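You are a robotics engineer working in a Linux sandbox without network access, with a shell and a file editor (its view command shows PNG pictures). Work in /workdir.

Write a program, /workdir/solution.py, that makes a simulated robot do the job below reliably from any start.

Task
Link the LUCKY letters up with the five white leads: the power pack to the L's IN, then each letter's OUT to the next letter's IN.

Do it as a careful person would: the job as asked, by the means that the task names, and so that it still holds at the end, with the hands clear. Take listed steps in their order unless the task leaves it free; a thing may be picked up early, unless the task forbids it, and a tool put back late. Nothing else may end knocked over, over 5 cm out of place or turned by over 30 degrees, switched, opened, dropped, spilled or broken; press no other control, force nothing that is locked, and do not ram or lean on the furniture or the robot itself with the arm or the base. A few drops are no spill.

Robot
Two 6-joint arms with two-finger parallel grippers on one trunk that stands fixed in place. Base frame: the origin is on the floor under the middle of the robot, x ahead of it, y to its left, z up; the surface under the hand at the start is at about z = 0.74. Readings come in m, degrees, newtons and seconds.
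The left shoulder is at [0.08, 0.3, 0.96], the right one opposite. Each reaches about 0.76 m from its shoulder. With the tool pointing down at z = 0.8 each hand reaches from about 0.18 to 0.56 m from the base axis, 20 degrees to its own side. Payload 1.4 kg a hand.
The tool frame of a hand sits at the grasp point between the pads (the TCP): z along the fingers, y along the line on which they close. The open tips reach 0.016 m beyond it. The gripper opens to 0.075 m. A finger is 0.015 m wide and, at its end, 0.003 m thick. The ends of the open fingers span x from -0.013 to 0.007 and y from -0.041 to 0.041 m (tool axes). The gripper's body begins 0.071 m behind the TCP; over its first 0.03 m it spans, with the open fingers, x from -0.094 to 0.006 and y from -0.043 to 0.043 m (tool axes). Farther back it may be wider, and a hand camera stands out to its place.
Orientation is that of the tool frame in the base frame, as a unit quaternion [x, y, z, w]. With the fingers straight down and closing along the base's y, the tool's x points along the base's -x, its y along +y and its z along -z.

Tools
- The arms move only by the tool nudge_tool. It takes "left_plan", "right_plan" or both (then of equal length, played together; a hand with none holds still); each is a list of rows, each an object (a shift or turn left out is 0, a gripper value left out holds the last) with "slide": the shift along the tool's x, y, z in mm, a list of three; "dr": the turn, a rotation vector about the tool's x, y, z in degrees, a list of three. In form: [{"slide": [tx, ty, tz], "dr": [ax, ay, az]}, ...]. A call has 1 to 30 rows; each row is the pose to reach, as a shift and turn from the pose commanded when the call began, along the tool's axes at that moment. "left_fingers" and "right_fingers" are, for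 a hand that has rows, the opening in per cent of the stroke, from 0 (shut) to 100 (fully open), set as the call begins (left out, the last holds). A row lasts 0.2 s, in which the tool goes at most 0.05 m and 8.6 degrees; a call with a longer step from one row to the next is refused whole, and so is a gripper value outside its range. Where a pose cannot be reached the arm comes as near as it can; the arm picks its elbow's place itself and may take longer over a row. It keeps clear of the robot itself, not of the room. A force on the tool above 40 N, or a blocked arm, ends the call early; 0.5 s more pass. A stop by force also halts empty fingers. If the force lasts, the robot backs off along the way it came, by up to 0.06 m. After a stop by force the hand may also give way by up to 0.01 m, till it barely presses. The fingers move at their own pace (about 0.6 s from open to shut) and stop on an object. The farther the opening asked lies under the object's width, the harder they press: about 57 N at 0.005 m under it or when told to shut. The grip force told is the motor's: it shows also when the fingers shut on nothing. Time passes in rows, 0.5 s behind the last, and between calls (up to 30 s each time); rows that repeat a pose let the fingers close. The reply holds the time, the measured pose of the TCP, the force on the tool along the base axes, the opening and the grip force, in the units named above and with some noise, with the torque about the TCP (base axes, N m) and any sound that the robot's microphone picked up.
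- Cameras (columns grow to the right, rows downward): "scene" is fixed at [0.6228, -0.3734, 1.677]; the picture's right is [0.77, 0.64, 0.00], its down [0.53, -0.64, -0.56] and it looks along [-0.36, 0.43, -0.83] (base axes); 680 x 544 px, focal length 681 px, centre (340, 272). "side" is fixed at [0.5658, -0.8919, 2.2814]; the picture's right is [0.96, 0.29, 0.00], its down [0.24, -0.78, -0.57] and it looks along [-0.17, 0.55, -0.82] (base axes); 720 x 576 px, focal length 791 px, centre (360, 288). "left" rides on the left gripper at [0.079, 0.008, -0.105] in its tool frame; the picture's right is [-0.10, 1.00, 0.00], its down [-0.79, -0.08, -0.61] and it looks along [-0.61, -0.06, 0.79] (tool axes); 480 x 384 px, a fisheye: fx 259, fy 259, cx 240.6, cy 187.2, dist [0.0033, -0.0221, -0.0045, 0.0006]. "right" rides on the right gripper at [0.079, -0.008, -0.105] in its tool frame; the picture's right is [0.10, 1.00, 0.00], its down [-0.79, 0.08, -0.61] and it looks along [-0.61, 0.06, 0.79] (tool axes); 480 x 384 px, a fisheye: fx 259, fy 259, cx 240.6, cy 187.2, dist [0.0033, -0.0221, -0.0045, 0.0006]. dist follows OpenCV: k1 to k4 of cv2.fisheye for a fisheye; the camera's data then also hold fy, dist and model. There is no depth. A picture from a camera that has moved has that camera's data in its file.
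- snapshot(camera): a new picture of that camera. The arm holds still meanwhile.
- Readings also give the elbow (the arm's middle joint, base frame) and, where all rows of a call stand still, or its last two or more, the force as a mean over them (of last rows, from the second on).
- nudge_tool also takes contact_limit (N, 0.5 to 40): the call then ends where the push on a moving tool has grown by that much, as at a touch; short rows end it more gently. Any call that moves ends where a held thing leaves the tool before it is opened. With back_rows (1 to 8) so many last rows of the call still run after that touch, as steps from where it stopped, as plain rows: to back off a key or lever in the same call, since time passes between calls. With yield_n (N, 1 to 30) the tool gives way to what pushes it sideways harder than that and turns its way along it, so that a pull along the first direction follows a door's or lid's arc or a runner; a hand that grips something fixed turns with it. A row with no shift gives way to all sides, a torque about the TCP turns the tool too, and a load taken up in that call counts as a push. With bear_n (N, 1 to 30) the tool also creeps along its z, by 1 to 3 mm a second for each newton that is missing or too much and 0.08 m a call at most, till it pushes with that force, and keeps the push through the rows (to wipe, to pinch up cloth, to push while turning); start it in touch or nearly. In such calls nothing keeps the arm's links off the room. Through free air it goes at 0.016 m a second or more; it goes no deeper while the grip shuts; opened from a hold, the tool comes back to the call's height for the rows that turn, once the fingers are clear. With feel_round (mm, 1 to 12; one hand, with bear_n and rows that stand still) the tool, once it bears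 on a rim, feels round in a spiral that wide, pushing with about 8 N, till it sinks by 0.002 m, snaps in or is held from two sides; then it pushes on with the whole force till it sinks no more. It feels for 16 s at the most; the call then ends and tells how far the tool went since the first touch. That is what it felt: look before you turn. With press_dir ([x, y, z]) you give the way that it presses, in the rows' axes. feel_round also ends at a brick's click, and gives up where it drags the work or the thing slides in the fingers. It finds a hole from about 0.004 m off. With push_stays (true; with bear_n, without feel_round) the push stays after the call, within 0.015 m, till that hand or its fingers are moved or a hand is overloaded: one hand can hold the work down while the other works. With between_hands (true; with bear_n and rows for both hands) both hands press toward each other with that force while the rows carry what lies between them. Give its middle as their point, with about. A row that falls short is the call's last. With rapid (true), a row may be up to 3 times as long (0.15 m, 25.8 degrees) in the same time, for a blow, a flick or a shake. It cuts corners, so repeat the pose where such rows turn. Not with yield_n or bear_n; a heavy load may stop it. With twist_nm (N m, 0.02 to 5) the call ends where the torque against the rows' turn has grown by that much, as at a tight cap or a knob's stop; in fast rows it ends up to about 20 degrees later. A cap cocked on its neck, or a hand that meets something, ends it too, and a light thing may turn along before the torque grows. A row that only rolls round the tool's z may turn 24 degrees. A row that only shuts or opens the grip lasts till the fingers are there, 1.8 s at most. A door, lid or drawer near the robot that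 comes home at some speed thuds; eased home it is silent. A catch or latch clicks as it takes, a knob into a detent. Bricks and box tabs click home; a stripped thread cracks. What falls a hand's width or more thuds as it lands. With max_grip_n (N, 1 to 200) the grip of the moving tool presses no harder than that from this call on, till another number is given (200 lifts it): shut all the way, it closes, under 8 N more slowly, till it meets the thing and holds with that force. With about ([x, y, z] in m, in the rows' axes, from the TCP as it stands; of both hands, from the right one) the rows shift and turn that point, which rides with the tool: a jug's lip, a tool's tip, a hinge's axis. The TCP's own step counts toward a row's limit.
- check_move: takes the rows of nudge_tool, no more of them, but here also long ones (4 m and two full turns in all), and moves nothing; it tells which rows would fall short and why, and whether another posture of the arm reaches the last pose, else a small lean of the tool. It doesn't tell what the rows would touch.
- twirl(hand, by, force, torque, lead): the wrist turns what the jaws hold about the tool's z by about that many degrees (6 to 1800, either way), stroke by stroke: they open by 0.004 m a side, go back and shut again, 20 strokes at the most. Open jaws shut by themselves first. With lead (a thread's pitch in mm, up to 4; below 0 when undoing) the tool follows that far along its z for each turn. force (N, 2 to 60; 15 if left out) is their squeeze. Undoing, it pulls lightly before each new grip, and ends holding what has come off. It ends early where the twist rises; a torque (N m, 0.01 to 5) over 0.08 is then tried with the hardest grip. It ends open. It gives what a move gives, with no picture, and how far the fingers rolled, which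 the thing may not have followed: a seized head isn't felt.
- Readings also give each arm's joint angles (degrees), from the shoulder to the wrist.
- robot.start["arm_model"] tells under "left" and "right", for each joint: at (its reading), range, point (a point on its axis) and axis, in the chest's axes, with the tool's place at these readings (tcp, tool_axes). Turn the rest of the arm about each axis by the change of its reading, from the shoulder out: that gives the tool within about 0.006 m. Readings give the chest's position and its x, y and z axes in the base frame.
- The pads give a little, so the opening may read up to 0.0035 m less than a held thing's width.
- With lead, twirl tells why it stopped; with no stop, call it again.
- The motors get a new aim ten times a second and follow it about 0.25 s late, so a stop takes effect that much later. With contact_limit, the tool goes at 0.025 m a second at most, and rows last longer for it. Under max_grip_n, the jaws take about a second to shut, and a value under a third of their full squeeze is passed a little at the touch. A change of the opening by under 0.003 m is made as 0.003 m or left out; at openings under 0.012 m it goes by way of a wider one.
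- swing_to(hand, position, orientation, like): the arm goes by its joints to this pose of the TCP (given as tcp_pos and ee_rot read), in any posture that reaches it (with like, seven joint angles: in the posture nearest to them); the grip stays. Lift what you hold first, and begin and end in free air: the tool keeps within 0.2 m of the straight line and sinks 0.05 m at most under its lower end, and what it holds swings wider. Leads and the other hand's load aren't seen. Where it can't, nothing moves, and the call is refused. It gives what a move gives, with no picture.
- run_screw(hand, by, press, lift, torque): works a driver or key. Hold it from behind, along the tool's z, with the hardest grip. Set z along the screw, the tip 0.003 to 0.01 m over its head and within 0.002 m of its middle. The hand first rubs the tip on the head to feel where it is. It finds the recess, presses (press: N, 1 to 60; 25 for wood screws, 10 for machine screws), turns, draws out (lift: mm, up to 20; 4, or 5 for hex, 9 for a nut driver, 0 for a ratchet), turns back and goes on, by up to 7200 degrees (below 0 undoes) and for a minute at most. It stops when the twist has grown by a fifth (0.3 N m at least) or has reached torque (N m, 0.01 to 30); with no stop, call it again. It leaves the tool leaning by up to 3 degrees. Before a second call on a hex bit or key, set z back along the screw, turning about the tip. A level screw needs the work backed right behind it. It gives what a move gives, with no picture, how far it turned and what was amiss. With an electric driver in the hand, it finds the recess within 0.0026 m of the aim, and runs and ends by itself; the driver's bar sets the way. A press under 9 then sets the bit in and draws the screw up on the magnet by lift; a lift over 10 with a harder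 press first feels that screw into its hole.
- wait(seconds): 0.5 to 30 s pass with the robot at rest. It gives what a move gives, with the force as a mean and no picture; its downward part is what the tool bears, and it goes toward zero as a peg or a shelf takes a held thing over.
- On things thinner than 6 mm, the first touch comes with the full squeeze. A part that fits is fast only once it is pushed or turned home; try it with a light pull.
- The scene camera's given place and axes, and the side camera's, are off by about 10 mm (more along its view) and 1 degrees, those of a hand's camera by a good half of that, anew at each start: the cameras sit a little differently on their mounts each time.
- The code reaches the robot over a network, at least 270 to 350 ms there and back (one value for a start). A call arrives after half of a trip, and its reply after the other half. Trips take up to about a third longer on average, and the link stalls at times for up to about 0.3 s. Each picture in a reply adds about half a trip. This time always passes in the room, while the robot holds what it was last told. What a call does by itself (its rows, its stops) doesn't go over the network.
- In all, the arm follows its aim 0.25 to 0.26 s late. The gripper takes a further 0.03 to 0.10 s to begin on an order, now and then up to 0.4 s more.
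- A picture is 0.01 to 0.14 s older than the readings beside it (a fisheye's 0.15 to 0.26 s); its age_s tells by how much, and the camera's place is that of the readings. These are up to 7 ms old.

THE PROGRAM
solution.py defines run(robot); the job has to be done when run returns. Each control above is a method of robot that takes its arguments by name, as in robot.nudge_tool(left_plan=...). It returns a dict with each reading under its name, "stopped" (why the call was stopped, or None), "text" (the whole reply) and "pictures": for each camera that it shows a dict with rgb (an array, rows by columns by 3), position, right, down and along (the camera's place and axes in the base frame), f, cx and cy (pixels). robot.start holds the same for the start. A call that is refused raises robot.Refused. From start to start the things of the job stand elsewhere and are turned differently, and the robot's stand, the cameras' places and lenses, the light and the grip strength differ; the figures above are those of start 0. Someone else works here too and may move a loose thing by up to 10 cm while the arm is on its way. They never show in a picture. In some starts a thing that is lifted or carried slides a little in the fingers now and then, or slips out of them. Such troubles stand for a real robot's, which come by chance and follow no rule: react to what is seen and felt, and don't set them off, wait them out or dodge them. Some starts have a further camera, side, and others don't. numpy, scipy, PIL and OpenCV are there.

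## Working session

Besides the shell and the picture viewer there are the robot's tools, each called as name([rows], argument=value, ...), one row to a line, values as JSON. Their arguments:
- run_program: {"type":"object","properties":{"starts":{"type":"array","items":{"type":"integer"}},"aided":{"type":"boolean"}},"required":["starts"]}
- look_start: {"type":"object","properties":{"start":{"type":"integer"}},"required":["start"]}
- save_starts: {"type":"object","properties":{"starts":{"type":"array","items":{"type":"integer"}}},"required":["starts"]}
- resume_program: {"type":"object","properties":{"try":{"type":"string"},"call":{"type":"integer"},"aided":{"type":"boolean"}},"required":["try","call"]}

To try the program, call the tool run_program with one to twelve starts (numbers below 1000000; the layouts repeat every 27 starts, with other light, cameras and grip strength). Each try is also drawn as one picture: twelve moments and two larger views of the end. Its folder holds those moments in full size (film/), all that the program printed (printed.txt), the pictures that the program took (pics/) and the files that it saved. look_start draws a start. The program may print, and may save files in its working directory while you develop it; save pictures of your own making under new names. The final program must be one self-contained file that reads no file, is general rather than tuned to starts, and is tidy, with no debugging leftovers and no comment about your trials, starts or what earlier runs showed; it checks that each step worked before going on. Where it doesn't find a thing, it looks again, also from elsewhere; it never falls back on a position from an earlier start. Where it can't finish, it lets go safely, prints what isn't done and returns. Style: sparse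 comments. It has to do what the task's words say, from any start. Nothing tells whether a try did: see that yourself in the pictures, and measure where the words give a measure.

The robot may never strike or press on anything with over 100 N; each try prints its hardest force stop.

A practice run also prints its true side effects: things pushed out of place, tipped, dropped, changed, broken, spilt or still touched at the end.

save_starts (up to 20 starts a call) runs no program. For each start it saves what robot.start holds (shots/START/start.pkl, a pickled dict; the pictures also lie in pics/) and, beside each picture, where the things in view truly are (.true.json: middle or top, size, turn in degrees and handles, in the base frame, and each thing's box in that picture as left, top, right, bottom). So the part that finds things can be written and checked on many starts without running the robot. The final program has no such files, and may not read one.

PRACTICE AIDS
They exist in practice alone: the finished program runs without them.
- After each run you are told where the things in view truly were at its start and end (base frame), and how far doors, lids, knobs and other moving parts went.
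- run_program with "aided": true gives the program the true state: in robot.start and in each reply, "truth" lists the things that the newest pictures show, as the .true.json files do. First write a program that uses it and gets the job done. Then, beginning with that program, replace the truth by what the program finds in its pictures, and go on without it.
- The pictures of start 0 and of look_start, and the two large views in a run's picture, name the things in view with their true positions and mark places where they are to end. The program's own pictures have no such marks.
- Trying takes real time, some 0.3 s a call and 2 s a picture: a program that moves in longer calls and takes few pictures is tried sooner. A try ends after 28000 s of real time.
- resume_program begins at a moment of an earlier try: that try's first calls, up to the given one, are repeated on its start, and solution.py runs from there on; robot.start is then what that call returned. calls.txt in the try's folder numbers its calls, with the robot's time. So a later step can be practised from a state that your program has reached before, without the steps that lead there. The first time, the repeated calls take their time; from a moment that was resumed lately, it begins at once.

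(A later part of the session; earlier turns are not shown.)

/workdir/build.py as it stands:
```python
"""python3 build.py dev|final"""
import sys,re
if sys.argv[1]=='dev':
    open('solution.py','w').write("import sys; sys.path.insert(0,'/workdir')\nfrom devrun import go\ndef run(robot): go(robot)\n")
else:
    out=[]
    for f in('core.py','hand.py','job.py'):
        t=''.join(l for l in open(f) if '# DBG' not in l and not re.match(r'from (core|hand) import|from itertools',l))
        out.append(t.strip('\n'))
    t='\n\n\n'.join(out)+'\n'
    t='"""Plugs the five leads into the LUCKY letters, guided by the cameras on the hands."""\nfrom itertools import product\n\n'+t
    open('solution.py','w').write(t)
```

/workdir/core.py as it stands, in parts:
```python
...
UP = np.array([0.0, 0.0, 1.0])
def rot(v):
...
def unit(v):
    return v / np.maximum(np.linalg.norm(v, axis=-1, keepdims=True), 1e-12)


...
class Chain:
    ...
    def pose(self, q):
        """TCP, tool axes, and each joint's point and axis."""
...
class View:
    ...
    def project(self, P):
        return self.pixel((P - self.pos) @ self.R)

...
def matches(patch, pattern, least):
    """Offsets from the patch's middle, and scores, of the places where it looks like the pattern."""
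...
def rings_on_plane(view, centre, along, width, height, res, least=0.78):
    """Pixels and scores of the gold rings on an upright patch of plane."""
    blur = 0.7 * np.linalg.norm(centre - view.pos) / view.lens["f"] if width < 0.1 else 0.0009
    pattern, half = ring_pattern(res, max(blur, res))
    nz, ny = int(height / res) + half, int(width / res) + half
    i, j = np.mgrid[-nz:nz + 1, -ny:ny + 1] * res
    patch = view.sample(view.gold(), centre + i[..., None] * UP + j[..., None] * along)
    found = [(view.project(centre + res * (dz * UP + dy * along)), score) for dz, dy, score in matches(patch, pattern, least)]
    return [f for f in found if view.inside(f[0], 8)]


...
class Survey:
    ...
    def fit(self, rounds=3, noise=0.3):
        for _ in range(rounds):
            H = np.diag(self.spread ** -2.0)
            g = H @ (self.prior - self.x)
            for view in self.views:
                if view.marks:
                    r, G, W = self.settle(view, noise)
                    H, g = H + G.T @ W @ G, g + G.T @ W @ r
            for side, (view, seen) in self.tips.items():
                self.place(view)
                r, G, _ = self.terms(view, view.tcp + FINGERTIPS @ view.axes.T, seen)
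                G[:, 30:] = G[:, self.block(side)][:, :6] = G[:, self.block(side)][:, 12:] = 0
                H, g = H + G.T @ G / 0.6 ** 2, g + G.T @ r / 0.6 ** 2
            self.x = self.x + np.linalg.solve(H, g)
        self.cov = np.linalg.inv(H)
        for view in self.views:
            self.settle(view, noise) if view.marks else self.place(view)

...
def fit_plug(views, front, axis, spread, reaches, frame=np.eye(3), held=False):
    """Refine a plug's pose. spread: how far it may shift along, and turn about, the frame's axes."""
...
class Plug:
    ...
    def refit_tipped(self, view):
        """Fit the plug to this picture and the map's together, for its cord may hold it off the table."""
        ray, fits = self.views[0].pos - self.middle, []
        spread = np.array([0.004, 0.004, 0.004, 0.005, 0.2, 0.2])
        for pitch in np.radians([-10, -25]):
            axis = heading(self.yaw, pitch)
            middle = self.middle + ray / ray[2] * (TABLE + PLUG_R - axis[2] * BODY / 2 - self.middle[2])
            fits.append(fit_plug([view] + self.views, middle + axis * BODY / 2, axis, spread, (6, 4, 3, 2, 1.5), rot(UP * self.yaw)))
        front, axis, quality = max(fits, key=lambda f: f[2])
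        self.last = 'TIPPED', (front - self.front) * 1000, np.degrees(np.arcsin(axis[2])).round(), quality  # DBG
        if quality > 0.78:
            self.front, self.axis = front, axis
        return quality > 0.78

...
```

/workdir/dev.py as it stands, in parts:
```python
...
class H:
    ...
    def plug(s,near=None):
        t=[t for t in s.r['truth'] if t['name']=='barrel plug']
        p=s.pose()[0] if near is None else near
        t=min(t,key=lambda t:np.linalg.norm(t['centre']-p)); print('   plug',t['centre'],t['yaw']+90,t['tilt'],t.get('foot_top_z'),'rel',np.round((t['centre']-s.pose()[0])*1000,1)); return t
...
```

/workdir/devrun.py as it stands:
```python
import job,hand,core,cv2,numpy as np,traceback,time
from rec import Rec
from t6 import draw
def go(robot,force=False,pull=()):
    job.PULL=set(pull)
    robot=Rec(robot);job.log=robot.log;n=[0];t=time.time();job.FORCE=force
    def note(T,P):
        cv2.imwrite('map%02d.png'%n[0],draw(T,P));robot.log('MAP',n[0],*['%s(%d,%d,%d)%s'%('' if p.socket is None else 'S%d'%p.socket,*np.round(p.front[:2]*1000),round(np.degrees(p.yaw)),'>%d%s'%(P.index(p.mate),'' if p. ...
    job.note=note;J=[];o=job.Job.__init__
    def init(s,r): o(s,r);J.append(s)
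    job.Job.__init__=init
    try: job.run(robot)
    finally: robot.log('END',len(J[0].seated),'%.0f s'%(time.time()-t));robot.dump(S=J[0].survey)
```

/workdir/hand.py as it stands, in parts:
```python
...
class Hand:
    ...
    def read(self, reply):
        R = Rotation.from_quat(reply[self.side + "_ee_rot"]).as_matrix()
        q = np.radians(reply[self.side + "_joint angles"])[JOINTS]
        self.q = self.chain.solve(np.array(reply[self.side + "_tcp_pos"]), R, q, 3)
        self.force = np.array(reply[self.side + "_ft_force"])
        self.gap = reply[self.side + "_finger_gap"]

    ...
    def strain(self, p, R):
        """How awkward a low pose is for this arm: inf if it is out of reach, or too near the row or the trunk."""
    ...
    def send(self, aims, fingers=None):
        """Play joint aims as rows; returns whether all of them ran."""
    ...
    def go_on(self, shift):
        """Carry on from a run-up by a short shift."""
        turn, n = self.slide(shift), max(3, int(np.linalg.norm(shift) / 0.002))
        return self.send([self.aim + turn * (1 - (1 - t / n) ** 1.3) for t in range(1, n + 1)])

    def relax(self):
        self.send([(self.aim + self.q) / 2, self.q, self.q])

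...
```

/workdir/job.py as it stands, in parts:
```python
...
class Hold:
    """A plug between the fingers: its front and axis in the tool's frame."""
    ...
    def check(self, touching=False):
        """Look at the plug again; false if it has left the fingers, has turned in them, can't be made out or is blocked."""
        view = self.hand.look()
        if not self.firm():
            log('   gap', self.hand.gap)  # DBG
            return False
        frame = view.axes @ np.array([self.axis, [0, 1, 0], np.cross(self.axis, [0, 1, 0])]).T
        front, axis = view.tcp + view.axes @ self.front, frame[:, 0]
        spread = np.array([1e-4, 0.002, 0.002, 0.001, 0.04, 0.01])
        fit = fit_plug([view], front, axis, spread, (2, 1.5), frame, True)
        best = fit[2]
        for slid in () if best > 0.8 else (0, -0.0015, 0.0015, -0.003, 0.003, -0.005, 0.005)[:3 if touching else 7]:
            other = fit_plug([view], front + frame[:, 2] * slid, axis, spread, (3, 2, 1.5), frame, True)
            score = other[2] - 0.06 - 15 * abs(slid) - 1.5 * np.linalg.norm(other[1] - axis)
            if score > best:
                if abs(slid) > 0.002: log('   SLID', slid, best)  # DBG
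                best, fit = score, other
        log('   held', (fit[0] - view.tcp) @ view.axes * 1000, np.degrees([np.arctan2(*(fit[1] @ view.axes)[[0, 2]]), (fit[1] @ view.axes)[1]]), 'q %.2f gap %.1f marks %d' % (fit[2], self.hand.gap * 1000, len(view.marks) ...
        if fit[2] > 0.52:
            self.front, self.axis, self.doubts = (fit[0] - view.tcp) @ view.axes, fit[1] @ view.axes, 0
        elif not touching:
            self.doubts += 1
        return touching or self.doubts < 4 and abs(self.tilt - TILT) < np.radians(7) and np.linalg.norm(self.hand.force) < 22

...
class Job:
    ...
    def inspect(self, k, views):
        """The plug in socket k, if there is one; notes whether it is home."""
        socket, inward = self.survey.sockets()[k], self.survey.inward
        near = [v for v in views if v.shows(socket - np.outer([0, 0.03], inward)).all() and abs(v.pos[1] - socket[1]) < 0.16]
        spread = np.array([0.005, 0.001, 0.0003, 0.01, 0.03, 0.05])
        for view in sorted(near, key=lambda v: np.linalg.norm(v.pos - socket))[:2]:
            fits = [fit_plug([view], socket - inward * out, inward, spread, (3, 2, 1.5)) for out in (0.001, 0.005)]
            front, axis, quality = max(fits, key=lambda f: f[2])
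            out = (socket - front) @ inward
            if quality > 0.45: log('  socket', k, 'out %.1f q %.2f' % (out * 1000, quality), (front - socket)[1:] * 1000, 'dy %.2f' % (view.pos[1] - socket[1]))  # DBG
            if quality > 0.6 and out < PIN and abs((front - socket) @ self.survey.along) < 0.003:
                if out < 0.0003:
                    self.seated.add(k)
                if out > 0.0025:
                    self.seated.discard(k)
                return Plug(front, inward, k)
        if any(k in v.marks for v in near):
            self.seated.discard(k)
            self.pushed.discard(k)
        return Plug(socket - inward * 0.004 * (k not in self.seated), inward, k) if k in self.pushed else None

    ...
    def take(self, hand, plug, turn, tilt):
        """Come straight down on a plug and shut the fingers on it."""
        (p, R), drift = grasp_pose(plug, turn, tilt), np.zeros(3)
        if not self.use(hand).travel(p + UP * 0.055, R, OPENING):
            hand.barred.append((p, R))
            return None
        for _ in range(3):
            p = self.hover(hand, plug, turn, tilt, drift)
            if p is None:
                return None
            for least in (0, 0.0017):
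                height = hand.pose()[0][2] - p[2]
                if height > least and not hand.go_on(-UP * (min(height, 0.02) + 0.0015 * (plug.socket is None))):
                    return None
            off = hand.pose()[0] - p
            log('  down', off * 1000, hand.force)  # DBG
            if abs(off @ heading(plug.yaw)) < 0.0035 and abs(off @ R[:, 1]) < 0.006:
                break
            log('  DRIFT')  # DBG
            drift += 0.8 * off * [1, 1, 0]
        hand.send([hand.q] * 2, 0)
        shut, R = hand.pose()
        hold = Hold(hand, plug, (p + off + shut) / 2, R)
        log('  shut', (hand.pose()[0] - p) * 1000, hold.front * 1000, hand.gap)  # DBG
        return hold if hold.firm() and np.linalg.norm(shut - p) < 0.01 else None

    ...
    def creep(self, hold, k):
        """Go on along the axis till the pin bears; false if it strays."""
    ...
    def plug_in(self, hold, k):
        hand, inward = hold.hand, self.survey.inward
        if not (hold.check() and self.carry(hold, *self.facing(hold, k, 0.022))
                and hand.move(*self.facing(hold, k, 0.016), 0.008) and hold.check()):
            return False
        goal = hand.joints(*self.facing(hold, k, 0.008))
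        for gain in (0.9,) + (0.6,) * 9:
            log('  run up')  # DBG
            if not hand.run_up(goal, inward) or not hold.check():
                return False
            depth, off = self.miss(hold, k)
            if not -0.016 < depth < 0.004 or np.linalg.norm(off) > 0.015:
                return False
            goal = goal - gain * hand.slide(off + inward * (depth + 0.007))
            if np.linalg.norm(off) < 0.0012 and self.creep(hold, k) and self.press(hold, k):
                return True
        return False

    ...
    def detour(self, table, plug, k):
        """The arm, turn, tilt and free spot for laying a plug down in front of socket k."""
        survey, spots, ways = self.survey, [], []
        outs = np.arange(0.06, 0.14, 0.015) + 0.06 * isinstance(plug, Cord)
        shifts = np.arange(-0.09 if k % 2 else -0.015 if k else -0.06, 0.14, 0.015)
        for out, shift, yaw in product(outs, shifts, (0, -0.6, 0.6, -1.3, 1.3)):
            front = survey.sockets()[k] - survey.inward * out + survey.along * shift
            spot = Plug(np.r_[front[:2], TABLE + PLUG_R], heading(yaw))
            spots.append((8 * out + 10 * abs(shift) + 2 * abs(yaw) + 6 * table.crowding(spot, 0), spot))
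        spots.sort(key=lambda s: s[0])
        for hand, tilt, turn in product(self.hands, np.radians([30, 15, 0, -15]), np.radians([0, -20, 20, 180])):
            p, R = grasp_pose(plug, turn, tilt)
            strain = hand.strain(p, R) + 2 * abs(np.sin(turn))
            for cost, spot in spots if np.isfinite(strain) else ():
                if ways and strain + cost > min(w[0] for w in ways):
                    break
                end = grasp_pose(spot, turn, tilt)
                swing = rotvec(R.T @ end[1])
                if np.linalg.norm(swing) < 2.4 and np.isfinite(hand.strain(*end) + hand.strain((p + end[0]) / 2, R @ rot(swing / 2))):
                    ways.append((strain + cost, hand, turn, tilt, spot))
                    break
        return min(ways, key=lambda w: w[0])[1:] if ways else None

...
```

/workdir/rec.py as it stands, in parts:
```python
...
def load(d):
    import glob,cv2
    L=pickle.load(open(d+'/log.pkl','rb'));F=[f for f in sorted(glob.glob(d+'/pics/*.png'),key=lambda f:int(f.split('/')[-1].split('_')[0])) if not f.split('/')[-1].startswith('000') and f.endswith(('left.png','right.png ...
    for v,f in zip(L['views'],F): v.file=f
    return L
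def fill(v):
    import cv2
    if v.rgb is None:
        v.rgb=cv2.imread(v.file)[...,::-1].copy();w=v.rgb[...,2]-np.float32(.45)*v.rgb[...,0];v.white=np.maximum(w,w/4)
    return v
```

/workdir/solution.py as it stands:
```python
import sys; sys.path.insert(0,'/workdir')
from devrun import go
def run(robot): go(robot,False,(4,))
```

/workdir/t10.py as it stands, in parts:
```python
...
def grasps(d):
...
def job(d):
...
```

```bash
cd /workdir && python3 - <<'E'
import re,glob,numpy as np,rec
G=[]
for d in sorted(glob.glob('runs/0*')):
    if d[5:8] not in('019','020','021','018'): continue
    g=None;V={v.call:v for v in rec.load(d)['views']}
    for l in open(d+'/out.txt'):
        if 'shut' in l: g=[d[5:],l[:6],[]];G.append(g)
        m=re.search(r'\[(\d+)\]    held \[(.*?)\] \[(.*?)\] q (\S+)',l)
        if m and g:
            v=V[int(m[1])];ray=np.array(m[2].split(),float)/1000-(v.pos-v.tcp)@v.axes
            p=float(m[3].split()[0])
            g[2].append((np.degrees(np.arctan2(ray[0],ray[2]))-p,float(m[4]),p))
P=np.array([x for g in G for x in g[2]])
print(len(P),np.percentile(P[:,0],[0.5,1,2,3,5,25,50,75,95,98,99,99.5]).round(1))
for g in G:
    if g[2] and (min(x[0] for x in g[2])<6.5): print(g[0],g[1],*['%.0f/%.2f'%x[:2] for x in g[2]])
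E
```

```text
2035 [ 1.9  2.3  5.1  5.9  6.6  8.4  9.6 10.7 12.4 13.  13.7 14.5]
018_start33 [350]  6/0.83 6/0.88
018_start33 [509]  6/0.74 7/0.70
018_start33 [540]  5/0.50 6/0.48
018_start33 [734]  6/0.54 7/0.99 7/0.87 7/0.97 7/0.90 7/0.90 7/0.87 7/1.00 7/0.93
018_start33 [844]  6/0.73 7/0.80
018_start33 [868]  6/0.77 7/0.88
018_start33 [896]  6/0.76 6/0.71
018_start33 [920]  6/0.73 6/0.60
018_start33 [947]  6/0.59 5/0.50
018_start33 [972]  4/0.50 6/0.88
018_start33 [997]  6/0.96 5/0.93
018_start33 [1022] 6/0.67 5/0.70
018_start33 [1088] 6/0.81 6/0.82
018_start33 [1113] 5/0.74 5/0.83
018_start33 [1137] 5/0.56 5/0.67
018_start33 [1163] 6/0.81 4/0.47
018_start33 [1187] 6/0.68 6/0.64
018_start33 [1214] 6/0.85 5/0.79
018_start33 [1240] 7/0.93 6/0.95
018_start33 [1264] 6/0.91 6/0.89
018_start33 [1288] 6/0.77 6/0.85
018_start34 [357]  7/0.93 7/0.87 8/0.90 8/0.87 4/0.60 4/0.75 4/0.75 4/0.75 4/0.75
018_start34 [396]  1/0.67 -1/0.53
018_start34 [464]  6/0.80 5/0.80 5/0.80 1/0.85
018_start34 [491]  8/0.77 7/0.90 7/0.90 4/0.87 4/0.75 4/0.87 4/0.87 4/0.87
019_start20 [403]  6/0.82 7/0.88 7/0.95 7/0.96 7/0.91 6/0.94 7/0.95 7/0.83 6/0.83 7/0.86
019_start20 [446]  6/0.87 7/0.93 6/0.82 6/0.86 6/0.85 6/0.93 5/0.86 6/0.81 6/0.85
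019_start33 [513]  6/0.56 7/1.00 7/0.90 8/0.97 8/0.97 8/0.97 8/0.97 8/1.00 8/1.00 8/1.00
020_start23 [873]  6/0.67 7/0.76 6/0.70
021_start18 [476]  8/0.90 10/0.78 10/0.81 9/0.45 9/0.78 3/1.00 2/1.00 2/1.00 2/1.00 2/1.00 2/1.00 2/1.00 2/0.97 2/1.00 2/0.97 2/1.00 2/1.00 2/1.00 2/0.97 2/0.93 2/0.97 2/1.00 2/0.97 2/0.93 2/1.00 1/0.93 1/1.00 -1/0.84
021_start4 [422]  6/0.87 7/0.93 7/0.97 7/0.93 7/1.00 7/1.00 7/1.00 7/1.00 7/1.00 7/1.00
021_start4 [561]  6/1.00 7/1.00 7/1.00 7/1.00 7/1.00 6/1.00 6/1.00 6/1.00 7/1.00 7/1.00
```

```bash
cd /workdir && python3 - <<'E'
t=open('job.py').read()
old=t[t.index("        fit = fit_plug([view], front, axis, spread, (2, 1.5), frame, True)"):t.index("            score = other[2] - 0.06")]
new='''
        def fitted(slid, reaches):
            found, way, quality = fit_plug([view], front + frame[:, 2] * slid, axis, spread, reaches, frame, True)
            # The rear rim can pass for the front one, as if the plug had turned end on to the camera.
            return found, way, quality - 12 * max(0, -way @ frame[:, 2] - 0.035)

        fit = fitted(0, (2, 1.5))
        best = fit[2]
        for slid in () if best > 0.8 else (0, -0.0015, 0.0015, -0.003, 0.003, -0.005, 0.005)[:3 if touching else 7]:
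            other = fitted(slid, (3, 2, 1.5))
'''
t=t.replace(old,new)
t=t.replace('''                if height > least and not hand.go_on(-UP * (min(height, 0.02) + 0.0015 * (plug.socket is None))):
                    return None
''','''                if height > least and not hand.go_on(-UP * (min(height, 0.02) + 0.0015 * (plug.socket is None))):
                    return None
                if hand.force[2] > 9:
                    break
''')
t=t.replace('''        hand.send([hand.q] * 2, 0)
        shut, R = hand.pose()
''','''        if hand.force[2] > 12:
            hand.relax()
        if not hand.send([hand.q] * 2, 0):
            return None
        shut, R = hand.pose()
''')
t=t.replace('''            if not -0.016 < depth < 0.004 or np.linalg.norm(off) > 0.015:''','''            if not -0.022 < depth < 0.004 or np.linalg.norm(off) > 0.015:''')
t=t.replace('''            if np.linalg.norm(off) < 0.0012 and self.creep(hold, k)''','''            if depth > -0.014 and np.linalg.norm(off) < 0.0012 and self.creep(hold, k)''')
open('job.py','w').write(t)
E
cat > t12.py <<'E'
"""replay of Hold.check on logged views"""
import rec,re,glob,sys,numpy as np,pickle,job
from core import *
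from t10 import grasps
from multiprocessing import Pool
class H: gap=0.011;force=np.zeros(3)
def one(d):
    res=[]
    for g in grasps(d):
        R=g['held'][0][0].axes;a=unit(np.cross(R[:,1],UP));a*=np.sign(a@R[:,2])
        h=object.__new__(job.Hold);h.hand=H();h.width=Plug.WIDTH;h.doubts=0;h.front=g['f0'];h.axis=unit(a@R*[1,0,1]);o=[]
        for v,t in g['held']:
            h.hand.look=lambda:rec.fill(v);ok=h.check(t)
            o.append((np.degrees(np.arctan2(h.axis[0],h.axis[2])),h.doubts,ok))
        res.append((g['d'],g['held'][0][0].call,o))
    return res
if __name__=='__main__':
    D=sorted(sum((glob.glob('runs/%s*'%a) for a in sys.argv[1:]),[]))
    R=sum(Pool(4).map(one,D),[])
    print(len(R),sum(len(r[2]) for r in R),sum(x[1]>0 for r in R for x in r[2]))
    for d,c,o in R:
        if any(x[1]>1 or not x[2] or x[0]>-40.5 for x in o): print(d,c,*['%.0f/%d'%x[:2] for x in o])
E
time python3 t12.py 018_start34 018_start36 018_start37 019 020 021
```

```text
169 1690 11
018_start34 358 -42/0 -42/0 -42/0 -43/0 -43/1 -41/0 -38/0 -38/0 -38/0
018_start34 465 -41/0 -41/0 -41/0 -40/0
018_start34 492 -42/0 -42/0 -42/0 -38/0 -38/0 -38/0 -38/0 -38/0
018_start34 535 -45/1 -45/2 -45/3 -45/4
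019_start20 359 -55/0 -54/0 -53/0 -53/0 -52/0 -52/0 -52/0 -52/0 -52/0
020_start23 874 -38/0 -39/0 -38/0
021_start18 477 -44/0 -46/0 -46/0 -46/1 -45/0 -44/0 -46/0 -45/0 -45/0 -45/0 -45/0 -45/0 -45/0 -45/0 -45/0 -45/0 -45/0 -44/0 -45/0 -45/0 -45/0 -45/0 -43/0 -43/0 -42/0 -42/0 -38/0 -38/0
real	0m12.455s
user	0m23.226s
sys	0m0.925s
```

```bash
cd /workdir && python3 build.py final && python3 -m pyflakes solution.py; wc -l solution.py; awk 'length>130' solution.py | wc -l; grep -n "log(\|note(\|DBG\|print(" solution.py; python3 -c "import solution"; sed -n 1,25p solution.py
```

```text
1212 solution.py
2
1208:        print("A move was refused:", refusal)
1212:            print(f"Not done: the link from the {NAMES[n]} to the {NAMES[n + 1]}.")
"""Plugs the five leads into the LUCKY letters, guided by the cameras on the hands."""
from itertools import product

import cv2
import numpy as np
from scipy import ndimage as ndi
from scipy.optimize import least_squares
from scipy.spatial.transform import Rotation

TABLE = 0.74
SOCKET_Z = TABLE + 0.025
LETTER_TOP = TABLE + 0.18
SOCKET_RUN = np.cumsum([0, 83, 54, 71, 54, 71, 54, 71, 54, 71]) / 1000
PLUG_R, BODY, PIN, BOOT = 0.0061, 0.0263, 0.009, 0.010
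CORD, RAISED = 0.255, 0.014
FINGERTIPS = np.array([[0.004, -0.0397, 0.016], [0.004, 0.0397, 0.016]])
JOINTS = [0, 1, 3, 4, 5, 6]
UP = np.array([0.0, 0.0, 1.0])


def rot(v):
    a = np.sqrt(v[0] * v[0] + v[1] * v[1] + v[2] * v[2])
    if a < 1e-12:
        return np.eye(3)
    x, y, z = v[0] / a, v[1] / a, v[2] / a
python3.13: No module named pyflakes
```

run_program(starts=[19,21,24])

```text
start 19: the program ran to its end; ended at 1005 s after 625 calls; force stops 0; side effects: none; picture: runs/022_start19/film.png
truly, at the start (base frame, m): link lead middle [0.339, 0.279, 0.743]; barrel plug middle [0.411, 0.327, 0.746], turned -73.0 degrees; barrel plug middle [0.426, 0.281, 0.746], turned -73.0 degrees; link lead middle [0.319, 0.167, 0.743]; barrel plug middle [0.383, 0.225, 0.746], turned -63.0 degrees; barrel plug middle [0.404, 0.182, 0.746], turned -63.0 degrees; link lead middle [0.272, 0.1, 0.743]; barrel plug middle [0.351, 0.136, 0.746], turned -81.0 degrees; barrel plug middle [0.358, 0.089, 0.746], turned -81.0 degrees; link lead middle [0.249, -0.032, 0.743]; barrel plug middle [0.323, 0.011, 0.746], turned -76.0 degrees; barrel plug middle [0.335, -0.036, 0.746], turned -76.0 degrees; link lead middle [0.269, -0.184, 0.743]; barrel plug middle [0.348, -0.149, 0.746], turned -82.0 degrees; barrel plug middle [0.355, -0.196, 0.746], turned -82.0 degrees; peg board middle [0.375, -0.475, 0.856], turned 0.0 degrees
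truly, at the end (base frame, m): link lead middle [0.38, 0.313, 0.754]; barrel plug middle [0.461, 0.355, 0.766], turned -90.0 degrees; barrel plug middle [0.461, 0.272, 0.766], turned -90.0 degrees; link lead middle [0.38, 0.183, 0.753]; barrel plug middle [0.461, 0.218, 0.765], turned -90.0 degrees; barrel plug middle [0.461, 0.147, 0.766], turned -90.0 degrees; link lead middle [0.38, 0.058, 0.755]; barrel plug middle [0.461, 0.093, 0.766], turned -90.0 degrees; barrel plug middle [0.461, 0.022, 0.766], turned -90.0 degrees; link lead middle [0.38, -0.067, 0.754]; barrel plug middle [0.461, -0.032, 0.766], turned -90.0 degrees; barrel plug middle [0.461, -0.103, 0.766], turned -90.0 degrees; link lead middle [0.38, -0.192, 0.754]; barrel plug middle [0.461, -0.157, 0.766], turned -90.0 degrees; barrel plug middle [0.461, -0.228, 0.766], turned -90.0 degrees; peg board middle [0.375, -0.475, 0.856], turned 0.0 degrees

start 21: the program ran to its end; ended at 816 s after 511 calls; force stops 0; side effects: none; picture: runs/022_start21/film.png
truly, at the start (base frame, m): link lead middle [0.267, 0.277, 0.743]; barrel plug middle [0.35, 0.254, 0.746], turned -121.0 degrees; barrel plug middle [0.325, 0.213, 0.746], turned -121.0 degrees; link lead middle [0.335, 0.148, 0.743]; barrel plug middle [0.42, 0.162, 0.746], turned -97.0 degrees; barrel plug middle [0.414, 0.114, 0.746], turned -97.0 degrees; link lead middle [0.322, 0.009, 0.743]; barrel plug middle [0.402, 0.042, 0.746], turned -83.0 degrees; barrel plug middle [0.407, -0.005, 0.746], turned -83.0 degrees; link lead middle [0.256, -0.162, 0.743]; barrel plug middle [0.333, -0.123, 0.746], turned -79.0 degrees; barrel plug middle [0.342, -0.17, 0.746], turned -79.0 degrees; link lead middle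 [0.307, -0.253, 0.743]; barrel plug middle [0.392, -0.243, 0.746], turned -99.0 degrees; barrel plug middle [0.384, -0.29, 0.746], turned -99.0 degrees; peg board middle [0.375, -0.525, 0.856], turned 0.0 degrees
truly, at the end (base frame, m): link lead middle [0.38, 0.263, 0.754]; barrel plug middle [0.461, 0.305, 0.766], turned -90.0 degrees; barrel plug middle [0.461, 0.222, 0.766], turned -90.0 degrees; link lead middle [0.38, 0.133, 0.754]; barrel plug middle [0.461, 0.168, 0.766], turned -90.0 degrees; barrel plug middle [0.461, 0.097, 0.766], turned -90.0 degrees; link lead middle [0.38, 0.007, 0.756]; barrel plug middle [0.461, 0.043, 0.766], turned -90.0 degrees; barrel plug middle [0.461, -0.028, 0.767], turned -90.0 degrees; link lead middle [0.38, -0.117, 0.754]; barrel plug middle [0.461, -0.082, 0.766], turned -90.0 degrees; barrel plug middle [0.461, -0.153, 0.766], turned -90.0 degrees; link lead middle [0.38, -0.243, 0.754]; barrel plug middle [0.461, -0.207, 0.766], turned -90.0 degrees; barrel plug middle [0.461, -0.278, 0.766], turned -90.0 degrees; peg board middle [0.375, -0.525, 0.856], turned 0.0 degrees

start 24: the program ran to its end; ended at 864 s after 566 calls; force stops 0; side effects: none; picture: runs/022_start24/film.png
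truly, at the start (base frame, m): link lead middle [0.357, 0.364, 0.743]; barrel plug middle [0.442, 0.38, 0.746], turned -96.0 degrees; barrel plug middle [0.437, 0.332, 0.746], turned -96.0 degrees; link lead middle [0.364, 0.256, 0.743]; barrel plug middle [0.448, 0.236, 0.746], turned -119.0 degrees; barrel plug middle [0.424, 0.195, 0.746], turned -119.0 degrees; link lead middle [0.387, 0.021, 0.743]; barrel plug middle [0.457, 0.064, 0.746], turned -67.0 degrees; barrel plug middle [0.475, 0.02, 0.746], turned -67.0 degrees; link lead middle [0.323, -0.023, 0.743]; barrel plug middle [0.409, -0.018, 0.746], turned -103.0 degrees; barrel plug middle [0.399, -0.065, 0.746], turned -103.0 degrees; link lead middle [0.286, -0.149, 0.743]; barrel plug middle [0.371, -0.163, 0.746], turned -115.0 degrees; barrel plug middle [0.351, -0.206, 0.746], turned -115.0 degrees; peg board middle [0.425, -0.475, 0.856], turned 0.0 degrees
truly, at the end (base frame, m): link lead middle [0.431, 0.313, 0.754]; barrel plug middle [0.511, 0.355, 0.766], turned -90.0 degrees; barrel plug middle [0.511, 0.272, 0.766], turned -90.0 degrees; link lead middle [0.43, 0.182, 0.754]; barrel plug middle [0.511, 0.218, 0.766], turned -90.0 degrees; barrel plug middle [0.511, 0.147, 0.766], turned -90.0 degrees; link lead middle [0.431, 0.067, 0.755]; barrel plug middle [0.511, 0.093, 0.766], turned -90.0 degrees; barrel plug middle [0.511, 0.022, 0.766], turned -90.0 degrees; link lead middle [0.43, -0.068, 0.754]; barrel plug middle [0.511, -0.032, 0.766], turned -90.0 degrees; barrel plug middle [0.511, -0.103, 0.766], turned -90.0 degrees; link lead middle [0.43, -0.193, 0.754]; barrel plug middle [0.511, -0.157, 0.766], turned -90.0 degrees; barrel plug middle [0.511, -0.228, 0.766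], turned -90.0 degrees; peg board middle [0.425, -0.475, 0.856], turned 0.0 degrees
```

View /workdir/runs/022_start24/film.png

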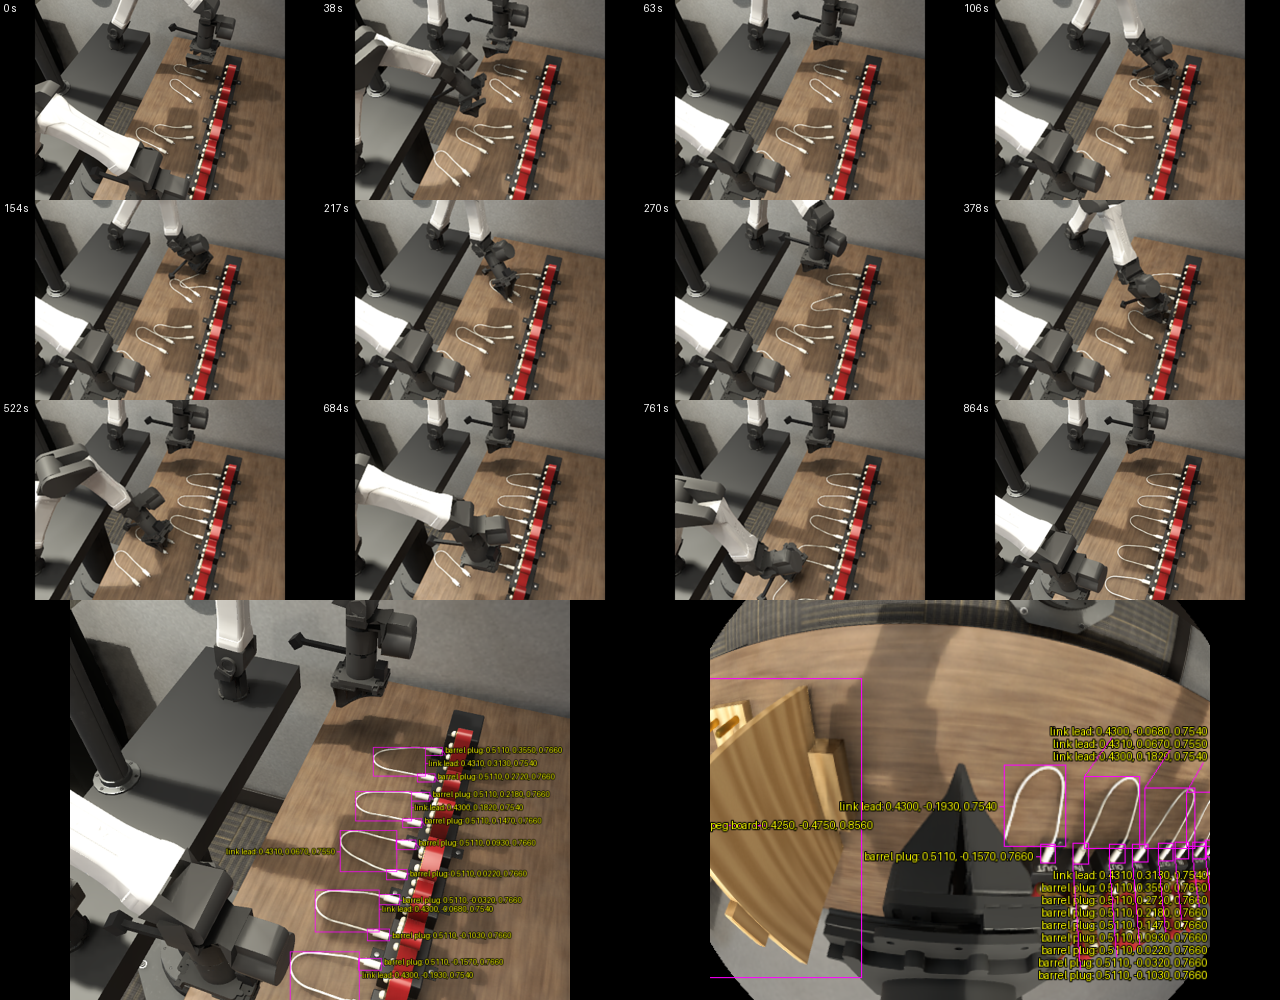

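```bash
cd /workdir && cp solution.py final_v1.py && for d in runs/022*; do echo $d; cat $d/printed.txt | tail -3; done; ls runs/022_start24
```

```text
runs/022_start19
runs/022_start21
runs/022_start24
calls.txt
film
film.png
pics
printed.txt
solution.py
```

```bash
cd /workdir && python3 - <<'E'
import ast,collections,re
src=open('solution.py').read();T=ast.parse(src)
words=collections.Counter(re.findall(r'[A-Za-z_]\w*',src))
for n in ast.walk(T):
    if isinstance(n,(ast.FunctionDef,ast.ClassDef)) and words[n.name]<2: print('unused def',n.name)
loads=set(n.attr for n in ast.walk(T) if isinstance(n,ast.Attribute) and isinstance(n.ctx,ast.Load))
print('attrs never read',set(n.attr for n in ast.walk(T) if isinstance(n,ast.Attribute) and isinstance(n.ctx,ast.Store))-loads)
for f in ast.walk(T):
    if isinstance(f,ast.FunctionDef):
        st={n.id for n in ast.walk(f) if isinstance(n,ast.Name) and isinstance(n.ctx,ast.Store)}|{a.arg for a in f.args.args}
        ld={n.id for n in ast.walk(f) if isinstance(n,ast.Name) and isinstance(n.ctx,ast.Load)}
        u=st-ld-{'_','self'}
        if u: print(f.name,u)
for n in T.body:
    if isinstance(n,ast.Assign):
        for m in ast.walk(n):
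            if isinstance(m,ast.Name) and isinstance(m.ctx,ast.Store) and words[m.id]<2: print('unused const',m.id)
for i,l in enumerate(src.split('\n')):
    if len(l)>125: print(i+1,len(l),l.strip()[:80])
print(len([l for l in src.split('\n') if '#' in l]), src.count('"""')//2)
E
sed -n '/^TILT/,/^class Job/p' solution.py; grep -n -B3 "^TILT" solution.py
```

```text
attrs never read {'cov'}
find_again {'view', 'first'}
inspect {'axis'}
170 126 found = [(view.project(centre + res * (dz * UP + dy * along)), score) for dz, dy
472 133 fits.append(fit_plug([view] + self.views, middle + axis * BODY / 2, axis, spread
1095 134 if np.linalg.norm(swing) < 2.4 and np.isfinite(hand.strain(*end) + hand.strain((
2 60
TILT = np.radians(46)
PINCH = np.array([-0.001, 0, 0.0115])
OPENING, HOVER = 31, 0.015
SEARCH = [(0,), (0.07, -0.07), (0.2, 0.03, -0.14), (0.3, 0.12, -0.04, -0.2, -0.36)]
NAMES = ["power pack", "L", "U", "C", "K", "Y"]


def grasp_pose(plug, turn, tilt):
    R = attitude(plug.yaw + turn, tilt)
    return plug.middle - R @ PINCH, R


class Hold:
    """A plug between the fingers: its front and axis in the tool's frame."""

    def __init__(self, hand, plug, p, R):
        self.hand, self.width, self.doubts = hand, plug.WIDTH, 0
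        middle, self.axis = (plug.middle - p) @ R * [1, 0, 1], unit(plug.axis @ R * [1, 0, 1])
        self.front = middle + self.axis * BODY / 2

    def firm(self):
        return self.width[0] < self.hand.gap < self.width[1]

    def check(self, touching=False):
        """Look at the plug again; false if it has left the fingers, has turned in them, can't be made out or is blocked."""
        view = self.hand.look()
        if not self.firm():
            return False
        frame = view.axes @ np.array([self.axis, [0, 1, 0], np.cross(self.axis, [0, 1, 0])]).T
        front, axis = view.tcp + view.axes @ self.front, frame[:, 0]
        spread = np.array([1e-4, 0.002, 0.002, 0.001, 0.04, 0.01])

        def fitted(slid, reaches):
            found, way, quality = fit_plug([view], front + frame[:, 2] * slid, axis, spread, reaches, frame, True)
            # The rear rim can pass for the front one, as if the plug had turned end on to the camera.
            return found, way, quality - 12 * max(0, -way @ frame[:, 2] - 0.035)

        fit = fitted(0, (2, 1.5))
        best = fit[2]
        for slid in () if best > 0.8 else (0, -0.0015, 0.0015, -0.003, 0.003, -0.005, 0.005)[:3 if touching else 7]:
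            other = fitted(slid, (3, 2, 1.5))
            score = other[2] - 0.06 - 15 * abs(slid) - 1.5 * np.linalg.norm(other[1] - axis)
            if score > best:
                best, fit = score, other
        if fit[2] > 0.52:
            self.front, self.axis, self.doubts = (fit[0] - view.tcp) @ view.axes, fit[1] @ view.axes, 0
        elif not touching:
            self.doubts += 1
        return touching or self.doubts < 4 and abs(self.tilt - TILT) < np.radians(7) and np.linalg.norm(self.hand.force) < 22

    @property
    def tilt(self):
        """The lean of the tool that holds the plug level."""
        return np.pi / 2 + np.arctan2(self.axis[0], self.axis[2])

    def tip(self):
        p, R = self.hand.pose()
        return p + R @ (self.front + self.axis * PIN)


class Job:
782-        return view
783-
784-
785:TILT = np.radians(46)
```

```bash
cd /workdir && grep -n "cov" *.py | grep -v "^final\|_v[0-9]\|^solution" | head; python3 - <<'E'
t=open('core.py').read()
t=t.replace("        self.cov = np.linalg.inv(H)\n","")
t=t.replace('''    found = [(view.project(centre + res * (dz * UP + dy * along)), score) for dz, dy, score in matches(patch, pattern, least)]
''','''    found = [(view.project(centre + res * (dz * UP + dy * along)), score)
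             for dz, dy, score in matches(patch, pattern, least)]
''')
t=t.replace('''        ray, fits = self.views[0].pos - self.middle, []
''','''        ray, frame, fits = self.views[0].pos - self.middle, rot(UP * self.yaw), []
''')
t=t.replace("axis, spread, (6, 4, 3, 2, 1.5), rot(UP * self.yaw)))","axis, spread, (6, 4, 3, 2, 1.5), frame))")
t=t.replace('''UP = np.array([0.0, 0.0, 1.0])
''','''UP = np.array([0.0, 0.0, 1.0])
TILT = np.radians(46)
PINCH = np.array([-0.001, 0, 0.0115])
OPENING, HOVER = 31, 0.015
SEARCH = [(0,), (0.07, -0.07), (0.2, 0.03, -0.14), (0.3, 0.12, -0.04, -0.2, -0.36)]
NAMES = ["power pack", "L", "U", "C", "K", "Y"]
''')
open('core.py','w').write(t)
t=open('job.py').read()
a=t.index("TILT = np.radians(46)");b=t.index("def grasp_pose")
t=t[:a]+"\n"+t[b:]
t=t.replace("            front, axis, quality = max(fits, key=lambda f: f[2])\n            out = (socket","            front, _, quality = max(fits, key=lambda f: f[2])\n            out = (socket")
t=t.replace('''                if np.linalg.norm(swing) < 2.4 and np.isfinite(hand.strain(*end) + hand.strain((p + end[0]) / 2, R @ rot(swing / 2))):
''','''                midway = (p + end[0]) / 2, R @ rot(swing / 2)
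                if np.linalg.norm(swing) < 2.4 and np.isfinite(hand.strain(*end) + hand.strain(*midway)):
''')
open('job.py','w').write(t)
E
python3 build.py final && python3 -c "import solution" && diff final_v1.py solution.py; python3 build.py dev
```

```text
core.py:282:        self.cov = np.linalg.inv(H)
core_old.py:274:        self.cov = np.linalg.inv(H)
t2.py:15:    print('   n',len(m),'miss',np.percentile(m,[50,90,99]),'slack',sl.std(0),'row',S.x[30:]*1000,np.sqrt(np.diag(S.cov))[30:]*1000)
18a19,23
> TILT = np.radians(46)
> PINCH = np.array([-0.001, 0, 0.0115])
> OPENING, HOVER = 31, 0.015
> SEARCH = [(0,), (0.07, -0.07), (0.2, 0.03, -0.14), (0.3, 0.12, -0.04, -0.2, -0.36)]
> NAMES = ["power pack", "L", "U", "C", "K", "Y"]
170c175,176
<     found = [(view.project(centre + res * (dz * UP + dy * along)), score) for dz, dy, score in matches(patch, pattern, least)]
---
>     found = [(view.project(centre + res * (dz * UP + dy * along)), score)
>              for dz, dy, score in matches(patch, pattern, least)]
285d290
<         self.cov = np.linalg.inv(H)
467c472
<         ray, fits = self.views[0].pos - self.middle, []
---
>         ray, frame, fits = self.views[0].pos - self.middle, rot(UP * self.yaw), []
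472c477
<             fits.append(fit_plug([view] + self.views, middle + axis * BODY / 2, axis, spread, (6, 4, 3, 2, 1.5), rot(UP * self.yaw)))
---
>             fits.append(fit_plug([view] + self.views, middle + axis * BODY / 2, axis, spread, (6, 4, 3, 2, 1.5), frame))
785,791d789
< TILT = np.radians(46)
< PINCH = np.array([-0.001, 0, 0.0115])
< OPENING, HOVER = 31, 0.015
< SEARCH = [(0,), (0.07, -0.07), (0.2, 0.03, -0.14), (0.3, 0.12, -0.04, -0.2, -0.36)]
< NAMES = ["power pack", "L", "U", "C", "K", "Y"]
< 
< 
908c906
<             front, axis, quality = max(fits, key=lambda f: f[2])
---
>             front, _, quality = max(fits, key=lambda f: f[2])
1095c1093,1094
<                 if np.linalg.norm(swing) < 2.4 and np.isfinite(hand.strain(*end) + hand.strain((p + end[0]) / 2, R @ rot(swing / 2))):
---
>                 midway = (p + end[0]) / 2, R @ rot(swing / 2)
>                 if np.linalg.norm(swing) < 2.4 and np.isfinite(hand.strain(*end) + hand.strain(*midway)):
```

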